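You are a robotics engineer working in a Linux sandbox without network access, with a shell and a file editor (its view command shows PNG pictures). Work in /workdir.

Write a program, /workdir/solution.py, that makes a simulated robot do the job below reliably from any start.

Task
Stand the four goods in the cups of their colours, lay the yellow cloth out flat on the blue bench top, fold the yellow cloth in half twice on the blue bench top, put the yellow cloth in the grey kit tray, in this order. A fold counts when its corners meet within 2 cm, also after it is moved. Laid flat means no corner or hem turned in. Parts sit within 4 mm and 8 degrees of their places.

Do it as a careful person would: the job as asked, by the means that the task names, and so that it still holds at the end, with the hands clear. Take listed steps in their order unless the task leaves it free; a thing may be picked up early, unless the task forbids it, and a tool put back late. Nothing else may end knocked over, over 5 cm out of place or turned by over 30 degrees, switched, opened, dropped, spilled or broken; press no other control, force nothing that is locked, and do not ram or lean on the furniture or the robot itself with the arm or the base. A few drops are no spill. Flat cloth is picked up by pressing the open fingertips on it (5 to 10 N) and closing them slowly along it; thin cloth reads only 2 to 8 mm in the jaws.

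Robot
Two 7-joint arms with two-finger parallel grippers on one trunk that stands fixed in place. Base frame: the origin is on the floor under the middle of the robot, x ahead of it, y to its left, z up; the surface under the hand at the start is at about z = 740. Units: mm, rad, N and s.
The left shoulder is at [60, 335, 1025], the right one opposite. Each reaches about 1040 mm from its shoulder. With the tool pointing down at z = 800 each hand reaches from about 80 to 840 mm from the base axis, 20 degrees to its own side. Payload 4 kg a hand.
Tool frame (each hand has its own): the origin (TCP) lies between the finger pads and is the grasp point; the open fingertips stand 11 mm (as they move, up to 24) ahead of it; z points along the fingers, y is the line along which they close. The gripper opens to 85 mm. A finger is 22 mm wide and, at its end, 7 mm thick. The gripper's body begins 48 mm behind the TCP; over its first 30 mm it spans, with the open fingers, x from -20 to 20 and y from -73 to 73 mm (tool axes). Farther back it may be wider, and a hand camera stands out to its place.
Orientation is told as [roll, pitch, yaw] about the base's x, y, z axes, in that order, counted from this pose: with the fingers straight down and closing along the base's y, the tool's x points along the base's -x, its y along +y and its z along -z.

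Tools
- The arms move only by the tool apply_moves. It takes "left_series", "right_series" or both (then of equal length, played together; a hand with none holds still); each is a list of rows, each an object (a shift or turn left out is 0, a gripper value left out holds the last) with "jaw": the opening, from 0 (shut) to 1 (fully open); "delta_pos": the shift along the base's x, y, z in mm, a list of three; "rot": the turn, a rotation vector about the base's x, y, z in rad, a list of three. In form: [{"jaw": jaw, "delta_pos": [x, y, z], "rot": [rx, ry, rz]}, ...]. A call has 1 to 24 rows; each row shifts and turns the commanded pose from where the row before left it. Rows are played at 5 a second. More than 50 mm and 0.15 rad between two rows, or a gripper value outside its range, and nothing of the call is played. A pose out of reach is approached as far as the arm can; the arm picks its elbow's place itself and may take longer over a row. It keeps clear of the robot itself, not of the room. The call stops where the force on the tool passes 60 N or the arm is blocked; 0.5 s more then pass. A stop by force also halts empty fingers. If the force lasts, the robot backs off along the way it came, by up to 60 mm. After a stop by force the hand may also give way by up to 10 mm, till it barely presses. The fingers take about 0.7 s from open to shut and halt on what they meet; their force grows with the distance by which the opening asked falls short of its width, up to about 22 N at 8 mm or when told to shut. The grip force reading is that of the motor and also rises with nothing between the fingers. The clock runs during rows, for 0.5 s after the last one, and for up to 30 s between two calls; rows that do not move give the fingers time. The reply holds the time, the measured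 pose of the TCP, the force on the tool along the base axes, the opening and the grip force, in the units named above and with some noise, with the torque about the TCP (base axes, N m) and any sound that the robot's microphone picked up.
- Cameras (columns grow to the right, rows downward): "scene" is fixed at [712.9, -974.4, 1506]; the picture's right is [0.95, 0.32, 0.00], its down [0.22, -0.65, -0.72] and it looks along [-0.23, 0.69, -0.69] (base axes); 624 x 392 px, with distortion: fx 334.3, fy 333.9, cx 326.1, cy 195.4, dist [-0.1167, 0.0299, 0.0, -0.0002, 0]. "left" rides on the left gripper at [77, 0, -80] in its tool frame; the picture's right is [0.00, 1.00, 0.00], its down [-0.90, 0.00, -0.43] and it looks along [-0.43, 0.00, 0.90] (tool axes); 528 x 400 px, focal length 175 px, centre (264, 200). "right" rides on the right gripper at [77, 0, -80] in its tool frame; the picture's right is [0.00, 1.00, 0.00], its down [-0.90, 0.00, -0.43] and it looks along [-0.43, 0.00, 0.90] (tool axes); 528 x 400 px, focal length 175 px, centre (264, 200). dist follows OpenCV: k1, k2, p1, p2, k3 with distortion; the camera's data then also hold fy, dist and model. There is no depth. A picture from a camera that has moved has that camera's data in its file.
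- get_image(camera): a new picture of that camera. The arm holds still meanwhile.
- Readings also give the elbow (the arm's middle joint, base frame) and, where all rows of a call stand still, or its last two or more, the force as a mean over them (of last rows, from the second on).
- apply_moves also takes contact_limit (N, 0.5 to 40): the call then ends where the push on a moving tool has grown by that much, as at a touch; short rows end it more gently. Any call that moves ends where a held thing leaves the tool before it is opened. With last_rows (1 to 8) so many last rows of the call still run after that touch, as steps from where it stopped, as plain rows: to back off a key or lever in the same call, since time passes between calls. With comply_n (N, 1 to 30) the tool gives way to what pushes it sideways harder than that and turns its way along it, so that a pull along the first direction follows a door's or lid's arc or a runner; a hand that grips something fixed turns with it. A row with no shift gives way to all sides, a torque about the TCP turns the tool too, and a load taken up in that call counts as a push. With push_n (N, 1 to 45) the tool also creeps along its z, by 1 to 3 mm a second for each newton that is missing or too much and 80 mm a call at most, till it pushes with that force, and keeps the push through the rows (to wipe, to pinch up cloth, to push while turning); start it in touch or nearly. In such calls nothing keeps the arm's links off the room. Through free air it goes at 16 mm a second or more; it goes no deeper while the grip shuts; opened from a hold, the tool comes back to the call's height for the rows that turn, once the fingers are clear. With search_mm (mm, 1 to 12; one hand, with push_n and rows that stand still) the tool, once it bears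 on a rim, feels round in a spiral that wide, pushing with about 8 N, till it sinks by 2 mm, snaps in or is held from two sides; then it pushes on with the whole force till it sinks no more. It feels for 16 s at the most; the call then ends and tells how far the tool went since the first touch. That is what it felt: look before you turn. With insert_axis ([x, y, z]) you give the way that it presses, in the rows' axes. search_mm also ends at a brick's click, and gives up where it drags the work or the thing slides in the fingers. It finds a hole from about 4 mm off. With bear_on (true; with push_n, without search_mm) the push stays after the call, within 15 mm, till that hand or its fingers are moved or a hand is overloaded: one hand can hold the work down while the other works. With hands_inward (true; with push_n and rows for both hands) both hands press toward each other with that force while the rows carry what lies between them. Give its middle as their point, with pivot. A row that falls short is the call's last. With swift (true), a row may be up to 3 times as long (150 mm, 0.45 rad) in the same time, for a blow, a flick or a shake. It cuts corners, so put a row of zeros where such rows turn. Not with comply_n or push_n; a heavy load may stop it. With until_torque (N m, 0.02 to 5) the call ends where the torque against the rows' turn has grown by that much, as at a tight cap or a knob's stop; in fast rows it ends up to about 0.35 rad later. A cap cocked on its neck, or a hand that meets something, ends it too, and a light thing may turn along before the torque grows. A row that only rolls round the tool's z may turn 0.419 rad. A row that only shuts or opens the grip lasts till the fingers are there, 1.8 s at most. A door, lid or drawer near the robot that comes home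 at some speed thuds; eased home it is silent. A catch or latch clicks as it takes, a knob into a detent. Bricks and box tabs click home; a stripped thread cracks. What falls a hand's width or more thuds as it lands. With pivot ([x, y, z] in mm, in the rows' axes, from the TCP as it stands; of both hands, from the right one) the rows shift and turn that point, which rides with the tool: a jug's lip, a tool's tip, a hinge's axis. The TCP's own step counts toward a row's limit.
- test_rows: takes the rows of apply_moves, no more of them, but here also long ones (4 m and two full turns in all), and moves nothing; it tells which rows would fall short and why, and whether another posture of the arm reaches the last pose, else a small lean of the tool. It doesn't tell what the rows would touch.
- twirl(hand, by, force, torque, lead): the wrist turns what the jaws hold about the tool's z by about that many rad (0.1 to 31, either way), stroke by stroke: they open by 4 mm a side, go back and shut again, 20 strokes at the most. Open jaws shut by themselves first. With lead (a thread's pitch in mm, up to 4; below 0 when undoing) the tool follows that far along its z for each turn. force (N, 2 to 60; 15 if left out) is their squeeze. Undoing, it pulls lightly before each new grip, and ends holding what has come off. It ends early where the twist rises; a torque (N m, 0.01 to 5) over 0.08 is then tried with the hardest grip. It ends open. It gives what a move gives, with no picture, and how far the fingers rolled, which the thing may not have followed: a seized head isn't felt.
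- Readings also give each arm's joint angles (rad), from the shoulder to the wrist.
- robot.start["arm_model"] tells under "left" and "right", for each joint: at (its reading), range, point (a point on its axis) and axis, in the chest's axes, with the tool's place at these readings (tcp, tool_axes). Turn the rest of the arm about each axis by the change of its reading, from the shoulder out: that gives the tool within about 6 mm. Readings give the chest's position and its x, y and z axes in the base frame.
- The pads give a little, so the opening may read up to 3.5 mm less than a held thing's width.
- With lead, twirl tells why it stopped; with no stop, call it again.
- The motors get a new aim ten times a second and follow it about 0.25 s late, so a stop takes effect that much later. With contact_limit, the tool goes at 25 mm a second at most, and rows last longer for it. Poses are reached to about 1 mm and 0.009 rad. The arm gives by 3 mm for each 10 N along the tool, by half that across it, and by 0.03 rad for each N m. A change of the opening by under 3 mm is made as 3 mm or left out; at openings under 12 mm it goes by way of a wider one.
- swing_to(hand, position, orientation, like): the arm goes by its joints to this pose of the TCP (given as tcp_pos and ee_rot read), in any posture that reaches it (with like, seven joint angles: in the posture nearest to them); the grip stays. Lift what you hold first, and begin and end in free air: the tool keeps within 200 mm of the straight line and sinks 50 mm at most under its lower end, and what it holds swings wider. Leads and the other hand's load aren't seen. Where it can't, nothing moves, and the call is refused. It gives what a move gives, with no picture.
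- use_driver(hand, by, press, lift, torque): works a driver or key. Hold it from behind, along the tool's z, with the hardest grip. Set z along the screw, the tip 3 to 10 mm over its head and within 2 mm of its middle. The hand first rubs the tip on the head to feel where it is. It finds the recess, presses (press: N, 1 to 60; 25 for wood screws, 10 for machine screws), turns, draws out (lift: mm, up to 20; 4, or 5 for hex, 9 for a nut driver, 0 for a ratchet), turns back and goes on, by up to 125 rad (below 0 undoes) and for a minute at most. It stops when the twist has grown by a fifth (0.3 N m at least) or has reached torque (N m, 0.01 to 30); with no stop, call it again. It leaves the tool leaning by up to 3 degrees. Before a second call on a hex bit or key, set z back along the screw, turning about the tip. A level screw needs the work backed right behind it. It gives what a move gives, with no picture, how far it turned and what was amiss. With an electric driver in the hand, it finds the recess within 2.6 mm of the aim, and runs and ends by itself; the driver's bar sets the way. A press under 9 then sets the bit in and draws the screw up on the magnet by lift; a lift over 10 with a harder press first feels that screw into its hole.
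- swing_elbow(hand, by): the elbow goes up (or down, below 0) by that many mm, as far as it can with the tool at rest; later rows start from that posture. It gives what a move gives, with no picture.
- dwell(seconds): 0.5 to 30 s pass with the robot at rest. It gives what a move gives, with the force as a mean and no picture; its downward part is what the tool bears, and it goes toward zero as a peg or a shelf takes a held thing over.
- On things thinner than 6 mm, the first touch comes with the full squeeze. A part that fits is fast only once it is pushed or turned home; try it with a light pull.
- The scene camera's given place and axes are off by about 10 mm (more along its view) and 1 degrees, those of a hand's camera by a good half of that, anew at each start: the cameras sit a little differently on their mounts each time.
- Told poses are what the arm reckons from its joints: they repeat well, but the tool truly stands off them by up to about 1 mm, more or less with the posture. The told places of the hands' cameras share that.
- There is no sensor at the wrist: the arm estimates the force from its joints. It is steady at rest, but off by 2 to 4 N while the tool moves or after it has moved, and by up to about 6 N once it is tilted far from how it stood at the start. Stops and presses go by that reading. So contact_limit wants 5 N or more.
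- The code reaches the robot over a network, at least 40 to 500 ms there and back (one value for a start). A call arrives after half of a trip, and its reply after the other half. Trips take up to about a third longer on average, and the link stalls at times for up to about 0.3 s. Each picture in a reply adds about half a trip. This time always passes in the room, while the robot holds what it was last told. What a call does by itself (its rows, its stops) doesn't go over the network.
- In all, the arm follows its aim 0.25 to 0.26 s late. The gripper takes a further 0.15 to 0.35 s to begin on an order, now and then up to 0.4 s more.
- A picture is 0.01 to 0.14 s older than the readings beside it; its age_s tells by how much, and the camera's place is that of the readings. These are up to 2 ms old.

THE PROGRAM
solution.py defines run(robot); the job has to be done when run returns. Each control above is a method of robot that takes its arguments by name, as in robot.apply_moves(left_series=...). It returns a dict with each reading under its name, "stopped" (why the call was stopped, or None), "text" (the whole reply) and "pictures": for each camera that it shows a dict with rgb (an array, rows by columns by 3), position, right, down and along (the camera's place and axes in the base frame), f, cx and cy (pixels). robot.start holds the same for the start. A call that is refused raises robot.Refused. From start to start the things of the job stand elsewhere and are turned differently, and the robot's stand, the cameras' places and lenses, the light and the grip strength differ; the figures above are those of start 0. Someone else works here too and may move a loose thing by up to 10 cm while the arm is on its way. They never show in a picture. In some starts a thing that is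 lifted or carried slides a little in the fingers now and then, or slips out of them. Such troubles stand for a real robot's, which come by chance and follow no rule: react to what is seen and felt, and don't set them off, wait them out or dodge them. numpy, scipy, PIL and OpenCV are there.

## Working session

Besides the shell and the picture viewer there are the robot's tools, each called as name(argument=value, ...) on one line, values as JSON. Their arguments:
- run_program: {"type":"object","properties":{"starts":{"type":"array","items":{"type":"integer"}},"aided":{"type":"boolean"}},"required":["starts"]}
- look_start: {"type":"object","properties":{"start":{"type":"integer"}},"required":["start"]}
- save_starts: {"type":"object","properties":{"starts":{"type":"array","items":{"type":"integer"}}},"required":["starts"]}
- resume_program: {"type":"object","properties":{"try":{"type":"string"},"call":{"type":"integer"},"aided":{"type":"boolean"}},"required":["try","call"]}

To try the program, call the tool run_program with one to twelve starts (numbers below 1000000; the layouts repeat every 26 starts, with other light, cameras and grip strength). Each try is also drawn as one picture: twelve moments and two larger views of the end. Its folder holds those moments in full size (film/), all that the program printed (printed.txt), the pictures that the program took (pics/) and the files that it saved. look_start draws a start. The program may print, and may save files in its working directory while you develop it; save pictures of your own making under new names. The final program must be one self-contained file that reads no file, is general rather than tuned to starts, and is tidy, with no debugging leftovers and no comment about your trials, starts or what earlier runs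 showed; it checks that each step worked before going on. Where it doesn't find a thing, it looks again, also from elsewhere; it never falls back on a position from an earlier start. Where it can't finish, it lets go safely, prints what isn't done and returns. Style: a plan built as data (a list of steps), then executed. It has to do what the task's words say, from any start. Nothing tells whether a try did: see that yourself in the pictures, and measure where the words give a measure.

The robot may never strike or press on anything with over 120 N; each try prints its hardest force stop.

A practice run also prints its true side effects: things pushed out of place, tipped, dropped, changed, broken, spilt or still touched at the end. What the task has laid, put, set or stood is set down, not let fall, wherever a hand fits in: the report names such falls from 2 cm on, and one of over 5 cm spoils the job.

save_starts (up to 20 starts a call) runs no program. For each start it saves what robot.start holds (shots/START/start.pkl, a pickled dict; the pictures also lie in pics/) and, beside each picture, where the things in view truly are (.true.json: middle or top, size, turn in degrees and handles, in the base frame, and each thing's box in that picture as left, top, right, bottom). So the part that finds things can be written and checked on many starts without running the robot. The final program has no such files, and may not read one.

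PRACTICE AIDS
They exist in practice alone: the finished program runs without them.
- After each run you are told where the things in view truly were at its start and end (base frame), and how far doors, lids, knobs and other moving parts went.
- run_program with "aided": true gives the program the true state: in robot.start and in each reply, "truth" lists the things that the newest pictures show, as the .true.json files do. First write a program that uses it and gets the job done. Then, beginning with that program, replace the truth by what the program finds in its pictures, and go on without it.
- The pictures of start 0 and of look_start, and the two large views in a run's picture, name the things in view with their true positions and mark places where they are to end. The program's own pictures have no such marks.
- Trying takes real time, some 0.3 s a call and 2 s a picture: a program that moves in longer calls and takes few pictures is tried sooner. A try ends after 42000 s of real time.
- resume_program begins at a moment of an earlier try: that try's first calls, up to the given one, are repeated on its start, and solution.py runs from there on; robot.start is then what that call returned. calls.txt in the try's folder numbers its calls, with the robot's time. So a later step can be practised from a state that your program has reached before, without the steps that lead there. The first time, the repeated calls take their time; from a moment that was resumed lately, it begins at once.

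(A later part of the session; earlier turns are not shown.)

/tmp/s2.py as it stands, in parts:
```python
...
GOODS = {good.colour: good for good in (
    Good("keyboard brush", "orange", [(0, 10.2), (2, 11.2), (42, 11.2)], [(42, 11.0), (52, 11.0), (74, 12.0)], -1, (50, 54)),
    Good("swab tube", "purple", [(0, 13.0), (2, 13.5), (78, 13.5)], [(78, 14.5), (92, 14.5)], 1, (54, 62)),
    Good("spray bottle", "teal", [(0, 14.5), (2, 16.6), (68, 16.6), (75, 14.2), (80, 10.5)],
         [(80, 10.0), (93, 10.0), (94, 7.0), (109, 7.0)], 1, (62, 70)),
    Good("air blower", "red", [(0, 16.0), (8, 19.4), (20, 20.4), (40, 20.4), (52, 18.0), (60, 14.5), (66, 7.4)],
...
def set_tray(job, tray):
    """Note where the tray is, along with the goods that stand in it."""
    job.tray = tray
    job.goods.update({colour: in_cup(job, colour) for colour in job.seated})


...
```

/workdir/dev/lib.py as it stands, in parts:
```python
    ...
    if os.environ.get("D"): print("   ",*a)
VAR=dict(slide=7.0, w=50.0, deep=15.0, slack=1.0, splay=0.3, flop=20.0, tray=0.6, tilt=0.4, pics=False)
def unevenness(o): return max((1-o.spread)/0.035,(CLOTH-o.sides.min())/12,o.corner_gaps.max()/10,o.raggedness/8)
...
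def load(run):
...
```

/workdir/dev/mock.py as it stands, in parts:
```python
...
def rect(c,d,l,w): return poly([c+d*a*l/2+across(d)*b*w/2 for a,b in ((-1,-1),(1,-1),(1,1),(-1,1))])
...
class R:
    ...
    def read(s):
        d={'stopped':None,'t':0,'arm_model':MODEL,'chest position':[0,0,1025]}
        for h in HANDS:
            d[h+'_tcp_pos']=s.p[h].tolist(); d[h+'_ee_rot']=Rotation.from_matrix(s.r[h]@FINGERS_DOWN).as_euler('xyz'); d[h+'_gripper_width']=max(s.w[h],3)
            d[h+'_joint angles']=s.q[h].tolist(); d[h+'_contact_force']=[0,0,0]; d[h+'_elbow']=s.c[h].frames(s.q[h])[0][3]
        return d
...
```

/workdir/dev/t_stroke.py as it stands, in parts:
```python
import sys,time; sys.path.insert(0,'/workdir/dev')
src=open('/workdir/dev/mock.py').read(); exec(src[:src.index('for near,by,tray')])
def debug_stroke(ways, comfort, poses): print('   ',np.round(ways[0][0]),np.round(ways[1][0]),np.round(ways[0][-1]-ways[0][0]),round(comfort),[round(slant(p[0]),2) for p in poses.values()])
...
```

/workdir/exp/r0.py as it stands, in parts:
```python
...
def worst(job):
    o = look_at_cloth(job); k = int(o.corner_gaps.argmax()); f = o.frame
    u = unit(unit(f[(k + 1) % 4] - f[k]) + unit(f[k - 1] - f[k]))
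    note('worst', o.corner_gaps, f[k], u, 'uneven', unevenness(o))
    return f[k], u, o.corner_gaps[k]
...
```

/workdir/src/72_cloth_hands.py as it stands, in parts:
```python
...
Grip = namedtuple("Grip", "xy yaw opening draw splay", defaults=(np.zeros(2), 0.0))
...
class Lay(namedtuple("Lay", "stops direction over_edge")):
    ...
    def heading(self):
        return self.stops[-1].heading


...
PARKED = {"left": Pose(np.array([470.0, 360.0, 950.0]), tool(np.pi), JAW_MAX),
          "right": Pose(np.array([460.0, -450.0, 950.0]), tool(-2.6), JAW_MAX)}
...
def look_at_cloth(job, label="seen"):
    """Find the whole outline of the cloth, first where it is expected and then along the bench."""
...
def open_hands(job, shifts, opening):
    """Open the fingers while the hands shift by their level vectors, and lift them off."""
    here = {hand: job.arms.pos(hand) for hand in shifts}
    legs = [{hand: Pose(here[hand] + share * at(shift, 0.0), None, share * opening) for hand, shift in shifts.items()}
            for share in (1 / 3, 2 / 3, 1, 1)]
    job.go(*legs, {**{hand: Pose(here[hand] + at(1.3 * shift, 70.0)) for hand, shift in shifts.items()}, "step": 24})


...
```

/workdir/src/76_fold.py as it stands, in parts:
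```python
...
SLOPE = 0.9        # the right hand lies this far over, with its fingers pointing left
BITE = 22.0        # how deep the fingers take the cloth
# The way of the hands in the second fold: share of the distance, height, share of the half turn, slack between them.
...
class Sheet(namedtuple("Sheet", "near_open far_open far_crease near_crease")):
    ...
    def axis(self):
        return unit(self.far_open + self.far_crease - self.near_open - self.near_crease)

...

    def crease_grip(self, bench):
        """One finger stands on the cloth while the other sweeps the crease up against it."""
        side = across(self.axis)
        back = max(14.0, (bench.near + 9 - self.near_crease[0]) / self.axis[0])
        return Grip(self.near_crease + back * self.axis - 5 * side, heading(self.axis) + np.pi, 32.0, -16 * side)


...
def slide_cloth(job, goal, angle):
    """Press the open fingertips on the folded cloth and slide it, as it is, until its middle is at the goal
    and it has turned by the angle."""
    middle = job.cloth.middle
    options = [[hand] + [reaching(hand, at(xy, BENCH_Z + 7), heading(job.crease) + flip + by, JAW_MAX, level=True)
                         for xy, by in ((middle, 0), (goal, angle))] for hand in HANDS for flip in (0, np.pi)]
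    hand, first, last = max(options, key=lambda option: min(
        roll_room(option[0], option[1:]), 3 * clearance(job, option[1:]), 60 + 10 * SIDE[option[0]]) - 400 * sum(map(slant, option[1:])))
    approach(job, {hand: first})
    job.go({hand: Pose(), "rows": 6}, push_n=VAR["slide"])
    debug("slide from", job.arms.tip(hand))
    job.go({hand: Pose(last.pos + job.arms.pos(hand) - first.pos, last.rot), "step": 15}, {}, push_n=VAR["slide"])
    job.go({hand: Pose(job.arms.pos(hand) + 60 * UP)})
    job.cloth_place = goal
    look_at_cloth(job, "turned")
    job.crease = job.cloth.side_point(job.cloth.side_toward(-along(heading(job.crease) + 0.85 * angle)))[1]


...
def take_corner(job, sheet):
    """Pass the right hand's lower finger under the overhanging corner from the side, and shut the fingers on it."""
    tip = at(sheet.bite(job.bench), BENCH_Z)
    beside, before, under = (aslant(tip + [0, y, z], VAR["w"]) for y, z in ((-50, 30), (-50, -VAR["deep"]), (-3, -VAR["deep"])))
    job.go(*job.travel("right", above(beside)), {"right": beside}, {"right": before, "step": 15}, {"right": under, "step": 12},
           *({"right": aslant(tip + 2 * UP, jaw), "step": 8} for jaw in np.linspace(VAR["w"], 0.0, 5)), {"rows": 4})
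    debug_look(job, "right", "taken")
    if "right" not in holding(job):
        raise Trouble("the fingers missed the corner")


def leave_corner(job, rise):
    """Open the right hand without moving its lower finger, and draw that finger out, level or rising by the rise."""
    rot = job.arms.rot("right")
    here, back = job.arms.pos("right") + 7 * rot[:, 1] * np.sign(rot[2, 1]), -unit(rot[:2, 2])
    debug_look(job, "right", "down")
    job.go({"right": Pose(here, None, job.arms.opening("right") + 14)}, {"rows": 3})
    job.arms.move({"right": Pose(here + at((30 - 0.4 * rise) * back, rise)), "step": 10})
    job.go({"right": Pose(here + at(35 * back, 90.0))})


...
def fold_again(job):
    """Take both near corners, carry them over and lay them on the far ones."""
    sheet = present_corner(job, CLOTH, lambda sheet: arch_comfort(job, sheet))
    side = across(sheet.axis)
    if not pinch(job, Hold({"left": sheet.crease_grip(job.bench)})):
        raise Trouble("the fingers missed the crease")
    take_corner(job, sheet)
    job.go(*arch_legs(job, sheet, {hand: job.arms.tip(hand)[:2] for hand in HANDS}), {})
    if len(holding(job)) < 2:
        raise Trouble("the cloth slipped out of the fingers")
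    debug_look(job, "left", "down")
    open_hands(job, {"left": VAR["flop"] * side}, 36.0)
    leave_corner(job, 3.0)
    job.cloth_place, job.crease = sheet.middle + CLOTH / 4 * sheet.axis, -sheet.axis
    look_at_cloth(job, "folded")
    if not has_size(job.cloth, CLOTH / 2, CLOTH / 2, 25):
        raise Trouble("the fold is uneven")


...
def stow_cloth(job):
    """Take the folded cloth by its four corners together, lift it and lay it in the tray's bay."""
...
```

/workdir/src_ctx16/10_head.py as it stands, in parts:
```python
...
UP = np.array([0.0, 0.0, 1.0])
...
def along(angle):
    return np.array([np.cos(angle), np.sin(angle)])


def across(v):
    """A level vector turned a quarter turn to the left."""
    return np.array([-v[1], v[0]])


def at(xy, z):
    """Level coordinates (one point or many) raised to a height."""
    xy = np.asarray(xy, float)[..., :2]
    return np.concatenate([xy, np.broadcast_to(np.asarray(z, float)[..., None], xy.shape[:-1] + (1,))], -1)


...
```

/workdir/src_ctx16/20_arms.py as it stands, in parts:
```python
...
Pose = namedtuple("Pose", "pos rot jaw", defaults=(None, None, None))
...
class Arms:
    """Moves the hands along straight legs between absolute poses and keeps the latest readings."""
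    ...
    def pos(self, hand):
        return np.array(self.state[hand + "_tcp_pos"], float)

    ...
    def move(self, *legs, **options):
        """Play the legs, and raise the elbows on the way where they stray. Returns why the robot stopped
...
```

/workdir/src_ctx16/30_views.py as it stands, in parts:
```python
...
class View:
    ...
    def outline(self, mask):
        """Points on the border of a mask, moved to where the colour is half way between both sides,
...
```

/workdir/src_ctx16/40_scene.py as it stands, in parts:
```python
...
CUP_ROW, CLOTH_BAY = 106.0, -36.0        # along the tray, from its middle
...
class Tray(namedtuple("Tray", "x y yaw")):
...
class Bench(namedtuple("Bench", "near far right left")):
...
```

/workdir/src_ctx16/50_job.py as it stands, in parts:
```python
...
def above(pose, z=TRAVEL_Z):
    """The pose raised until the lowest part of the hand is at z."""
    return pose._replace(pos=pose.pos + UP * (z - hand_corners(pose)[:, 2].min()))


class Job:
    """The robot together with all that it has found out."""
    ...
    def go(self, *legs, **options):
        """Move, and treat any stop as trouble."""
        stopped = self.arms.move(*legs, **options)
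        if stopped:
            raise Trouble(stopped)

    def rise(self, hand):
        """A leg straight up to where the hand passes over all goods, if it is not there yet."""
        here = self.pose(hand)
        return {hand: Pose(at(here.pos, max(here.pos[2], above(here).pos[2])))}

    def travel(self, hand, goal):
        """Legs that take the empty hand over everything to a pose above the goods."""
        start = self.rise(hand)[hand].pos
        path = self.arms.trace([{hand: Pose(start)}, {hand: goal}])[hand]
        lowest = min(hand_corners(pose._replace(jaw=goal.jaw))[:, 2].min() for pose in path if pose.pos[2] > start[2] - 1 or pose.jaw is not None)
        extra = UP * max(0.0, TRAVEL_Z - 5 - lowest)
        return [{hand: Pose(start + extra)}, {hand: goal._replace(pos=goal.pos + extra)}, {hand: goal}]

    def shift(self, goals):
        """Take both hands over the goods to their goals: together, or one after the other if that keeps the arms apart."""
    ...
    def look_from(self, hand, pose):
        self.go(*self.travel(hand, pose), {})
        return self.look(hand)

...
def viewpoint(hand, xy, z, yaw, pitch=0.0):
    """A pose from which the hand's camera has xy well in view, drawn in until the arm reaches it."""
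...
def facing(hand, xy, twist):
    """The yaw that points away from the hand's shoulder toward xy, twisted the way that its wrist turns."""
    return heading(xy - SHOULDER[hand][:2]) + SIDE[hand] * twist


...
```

```bash
cd /workdir; sed -n 40,80p dev/mock.py | cut -c1-330
```

```text
                for key,v in (('span',735-a.span),('j%d'%(lim.argmin()+1),100*lim.min()+8),('q2',100*q[1]+12),('q6',100*q[5]-10),('wall',job.bench.left-s.c[h].frames(q)[0][3][1]-55),('low',hand_corners(Pose(s.p[h],s.r[h],s.w[h]))[:,2].min()-740)): s.worst[h[0]+key]=min(s.worst.get(h[0]+key,999),v)
            s.worst['gap']=min(s.worst.get('gap',999),arm_gap({h:Pose(s.p[h],s.r[h]) for h in HANDS}))
        return s.read()
def report():
    print(' ',{k:round(float(v)) for k,v in rob.worst.items() if v<(-8 if k[1:]=='low' else 0 if k[1:]=='span' else 10)} or '',f'sw{rob.swings}',end=''); rob.worst.clear(); rob.swings=0
def debug(*a):
    if a[0]=="comfort": print("    c",np.round(a[1]),end="")
def note(*a): pass
def debug_look(*a): pass
def debug_tell(*a): pass
KIND=['']
def bluntness(v,o,k): return o.corner_gaps[k]
def debug_corner(*a): pass
LAST=[]; CNT=[0]; smooth_cloth=globals().get("_smooth",smooth_cloth); VAR["tol"]=1.0
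def debug_stroke(*a): report(); print('  tow',end='')
def debug_hold(hold,lay,kind=''):
    report(); KIND[0]=kind
    assert len(LAST)<9
    LAST.append((hold,lay)); print('  hold',kind,round(hold.heading,2),round(hold.span),'lay',lay.end.round(),lay.direction,'drag' if lay.over_edge else ''); SLID.clear()
SLID=[]; _slide=slide_cloth
def slide_cloth(job,goal,way):
    report(); print('  slide',end=''); SLID[:]=[rect(goal,way,157,315 if STEP==fold_again else 157)]; _slide(job,goal,way)
def close_top(job): pass
def trace_cloth(view,level=0):
    if SLID: return SLID[0],True
    if not LAST: return poly(np.array([(-80,-60),(60,-80),(70,30),(20,140),(-70,50)])+job.cloth_place),True
    hold,lay=LAST[-1]; d=lay.direction; n=across(d); e=lay.end
    if STEP==stow_cloth: return rect(job.tray.point(CLOTH_BAY,0),along(job.tray.yaw),157,157),True
    if len(hold.grips)==1: return poly([e+20*d,e-250*d+80*n,e-400*d,e-250*d-80*n]),True
    if hold.span>300: return poly([e+180*n,e-240*d-15*n,e-50*d-230*n,e-180*n]),True
    if STEP==fold_once: return rect(e-60*d,d,157,315),True
    if STEP==stow_cloth: return rect(job.tray.point(CLOTH_BAY,0),along(job.tray.yaw),157,157),True
    if STEP==fold_again: return rect(e-45*d,d,157,157),True
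    if KIND[0]=='turn': return rect(e-105*d,d,245,315),True
    CNT[0]+=1
    c=e-146*d
    if CNT[0]<3: return poly([c+157*(d-n),c+157*(d+n),c-135*d+157*n,c-157*d+135*n,c-157*(d+n)]),True
    return rect(c,d,*((315,315) if CNT[0]>3 else (300,300))),True
def find_tray(job): job.look_from('right',viewpoint('right',job.tray.point(53,0),1000,facing('right',job.tray.point(53,0),0.3),0.1))
Job.look=lambda s,h:None
for near,by,tray in ((216,-55,None),(420,95,None),(420,-55,None),(216,95,None),(216,-5,Tray(366,-108,-1.46))):
```

```bash
cd /workdir; python3 - <<'E'
p='src/76_fold.py'; s=open(p).read()
s=s.replace('''    job.go(*job.travel("right", above(beside)), {"right": beside}, {"right": before, "step": 15}, {"right": under, "step": 12},
''','''    high = above(beside)
    job.go(*job.travel("right", high._replace(pos=at(SLOPING_PLACE, high.pos[2]))),
           {"right": Pose(np.maximum(high.pos, [420, -np.inf, 0]))}, {"right": high})
    job.go({"right": beside}, {"right": before, "step": 15}, {"right": under, "step": 12},
''')
s=s.replace('''BITE = 22.0 ''','''SLOPING_PLACE = np.array([470.0, -330.0])    # here it can be laid over and set upright without its wrist passing straight
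BITE = 22.0 ''')
s=s.replace('''    job.arms.move({"right": Pose(here + at((30 - 0.4 * rise) * back, rise)), "step": 10})
    job.go({"right": Pose(here + at(35 * back, 90.0))})
''','''    job.draw_back({"right": Pose(here + at((30 - 0.4 * rise) * back, rise)), "step": 10})
    job.draw_back({"right": Pose(here + at(35 * back, 90.0))})
    job.go(job.rise("right"))
''')
s=s.replace('''    open_hands(job, {"left": VAR["flop"] * side}, 36.0)
    leave_corner(job, 3.0)
''','''    here = job.arms.pos("left")
    job.go({"left": Pose(here + at(16 * side, -3.0), None, 36.0), "rows": 3}, {})
    job.draw_back({"left": Pose(here + at((18 + VAR["flop"]) * side, -3.0)), "step": 10})
    job.draw_back({"left": Pose(here + at((28 + VAR["flop"]) * side, 90.0))})
    leave_corner(job, 3.0)
    job.go({"right": Pose(at(SLOPING_PLACE, job.arms.pos("right")[2]))})
''')
s=s.replace('''"step": 15}, {}, push_n=VAR["slide"])
    job.go({hand: Pose(job.arms.pos(hand) + 60 * UP)})''','''"step": 15, "rows": 1 + int(abs(angle) / 0.09)}, {}, push_n=VAR["slide"])
    job.draw_back({hand: Pose(job.arms.pos(hand) + 60 * UP)})''')
s=s.replace('''    def crease_grip(self, bench):
        """One finger stands on the cloth while the other sweeps the crease up against it."""
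        side = across(self.axis)
        back = max(14.0, (bench.near + 9 - self.near_crease[0]) / self.axis[0])
        return Grip(self.near_crease + back * self.axis - 5 * side, heading(self.axis) + np.pi, 32.0, -16 * side)
''','''    def crease_grip(self, bench, outline=None):
        """One finger stands on the cloth while the other sweeps the crease up against it."""
        side = across(self.axis)
        point = self.near_crease + max(16.0, (bench.near + 9 - self.near_crease[0]) / self.axis[0]) * self.axis
        if outline:
            offsets = outline.points - point
            point = point + side * (offsets[np.abs(offsets @ self.axis) < 11] @ side).max()
        return Grip(point + (16 - VAR["bitel"]) * side, heading(self.axis) + np.pi, 32.0, -16 * side)
''')
s=s.replace('sheet.crease_grip(job.bench)})):','sheet.crease_grip(job.bench, job.cloth)})):')
open(p,'w').write(s)
p='src/50_job.py'; s=open(p).read()
s=s.replace('''    def rise(self, hand):''','''    def draw_back(self, leg):
        """Move open hands off the cloth; that it leaves them on the way is no trouble."""
        if "left the tool" in (self.arms.move(leg) or "") or self.arms.state["stopped"]:
            self.go(leg)

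    def rise(self, hand):''')
open(p,'w').write(s)
p='src/72_cloth_hands.py'; s=open(p).read()
s=s.replace('''    job.go(*legs, {**{hand: Pose(here[hand] + at(1.3 * shift, 70.0)) for hand, shift in shifts.items()}, "step": 24})''','''    job.go(*legs)
    job.draw_back({**{hand: Pose(here[hand] + at(1.3 * shift, 70.0)) for hand, shift in shifts.items()}, "step": 24})''')
open(p,'w').write(s)
E
sed -i 's/slide=7.0/slide=6.0, bitel=19.0/; s/flop=20.0/flop=25.0/; s/splay=0.3/splay=0.45/' exp/dbg.py dev/lib.py
python3 - <<'E'
s=open('/workdir/dev/mock.py').read()
head=s[:s.index('def report')]
open('/workdir/dev/mock2.py','w').write(head+'''
def report(label):
    print(' ',label,{k:round(float(v)) for k,v in rob.worst.items() if v<(-8 if k[1:]=='low' else 0 if k[1:]=='span' else 15)} or '',f'sw{rob.swings}',end=''); rob.worst.clear(); rob.swings=0
def debug(*a): pass
def note(*a): pass
def debug_tell(*a): pass
def debug_look(job,h,label):
    report(label)
    if os.environ.get('Q'): print(rob.q['right'].round(2))
C={}
_slide=slide_cloth
def slide_cloth(job,goal,angle):
    C['c']=goal; C['d']=along(heading(C['d'])+angle/1.1); _slide(job,goal,angle)
def trace_cloth(view,level=0): return rect(C['c'],C['d'],157,C['l']),True
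_leave=leave_corner
def leave_corner(job,rise):
    _leave(job,rise)
    if rise<10: a=-across(C['d']); C.update(c=C['c']+79*a,d=-a,l=157)
    else: C.update(c=job.tray.point(CLOTH_BAY,0),d=along(job.tray.yaw))
def find_tray(job): job.look_from('right',viewpoint('right',job.tray.point(53,0),1000,facing('right',job.tray.point(53,0),0.3),0.1))
Job.look=lambda s,h:None
for b,t in sorted(set(pickle.load(open('/workdir/dev/layouts.pkl','rb')))):
    rob=R(); job=Job.__new__(Job); job.robot=rob; job.arms=Arms(rob); job.bench=Bench(*b); job.arms.side_wall=b[3]
    job.goods={}; job.seated=set(GOODS); job.lost=set(); job.load=None; job.overhang=False; set_tray(job,Tray(*t))
    C.update(c=np.array([b[0]+95,max(t[1]+108+190,0) if t[2]==0 else 230.]),d=along(0.0),l=315); job.crease=C['d']; job.cloth_place=C['c']
    print(int(b[0]),int(b[3]),end=''); look_at_cloth(job); rob.worst.clear(); rob.swings=0
    try: fold_again(job); report('F'); stow_cloth(job); job.shift(PARKED); report('S')
    except Trouble as e: print('TROUBLE',e,end='')
    print()
''')
E
dev/build.sh exp/dbg.py; python3 dev/mock2.py 2>&1 | cut -c1-330
```

```text
216 544  taken {'lq2': 1, 'rlow': -22, 'gap': -14} sw2  down  sw2  down  sw0  F  sw0  taken {'lq2': 2, 'rlow': -22, 'gap': -47} sw2  hanging {'rq2': 5, 'rq6': 12} sw1  down {'rq2': 8} sw0  S  sw0
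216 544  taken {'lq2': 1, 'rlow': -22, 'gap': -8} sw0  down {'rj5': 14} sw1  down  sw0  F  sw2  taken {'lq2': 3, 'rlow': -22, 'gap': -47} sw2  hanging {'rq6': 12} sw1  down  sw0  S  sw0
266 494  taken {'rlow': -22} sw1  down  sw2  down  sw0  F  sw1  taken {'lq2': 2, 'rlow': -22, 'gap': -3} sw2  hanging  sw0  down  sw0  S  sw0
266 544  taken {'rlow': -22} sw1  down  sw2  down  sw0  F  sw1  taken {'lq2': 1, 'rlow': -22, 'gap': -3} sw2  hanging {'rq6': 0} sw1  down  sw0  S  sw0
316 494  taken {'rlow': -22} sw2  down  sw1  down  sw0  F  sw1  taken {'rlow': -22} sw2  hanging  sw0  down  sw0  S  sw0
316 544  taken {'rlow': -22} sw2  down  sw1  down  sw0  F  sw1  taken {'rlow': -22} sw2  hanging  sw0  down  sw0  S  sw0
316 644  taken {'rlow': -22} sw0  down  sw2  down  sw0  F  sw0  taken {'rlow': -22} sw2  hanging  sw1  down  sw0  S  sw0
366 494  taken {'rlow': -22} sw2  down  sw1  down  sw0  F  sw0  taken {'rlow': -22} sw2  hanging  sw0  down  sw0  S  sw0
366 544  taken {'rlow': -22} sw2  down  sw1  down  sw0  F  sw0  taken {'rlow': -22} sw2  hanging  sw0  down  sw0  S  sw0
366 594  taken {'rlow': -22} sw2  down  sw1  down  sw0  F  sw1  taken {'rlow': -22} sw2  hanging  sw0  down  sw0  S  sw0
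416 494  taken {'rlow': -22} sw2  down  sw1  down  sw0  F  sw0  taken {'rlow': -22} sw1  hanging  sw0  down  sw0  S  sw0
416 544  taken {'rlow': -22} sw2  down  sw1  down  sw0  F  sw0  taken {'rlow': -22} sw1  hanging  sw0  down  sw0  S  sw0
416 644  taken {'rlow': -22} sw2  down  sw1  down  sw0  F  sw0  taken {'rlow': -22} sw2  hanging  sw0  down  sw0  S  sw0
```

```bash
cd /workdir && ls && wc -l src/*.py
```

```text
__pycache__
dev
exp
pics
runs
shots
solution.py
src
src_ctx10a
src_ctx11a
src_ctx12
src_ctx16
src_ctx5
src_ctx7a
src_ctx8a
src_ctx9a
start0
view
    65 src/10_head.py
   221 src/20_arms.py
   124 src/30_views.py
   186 src/40_scene.py
   168 src/45_goods_seen.py
   203 src/50_job.py
   106 src/60_goods.py
   166 src/62_goods_plan.py
   229 src/64_goods_move.py
   133 src/70_cloth_seen.py
   277 src/72_cloth_hands.py
   157 src/73_smooth.py
   179 src/74_spread.py
   249 src/76_fold.py
    43 src/90_plan.py
  2506 total
```

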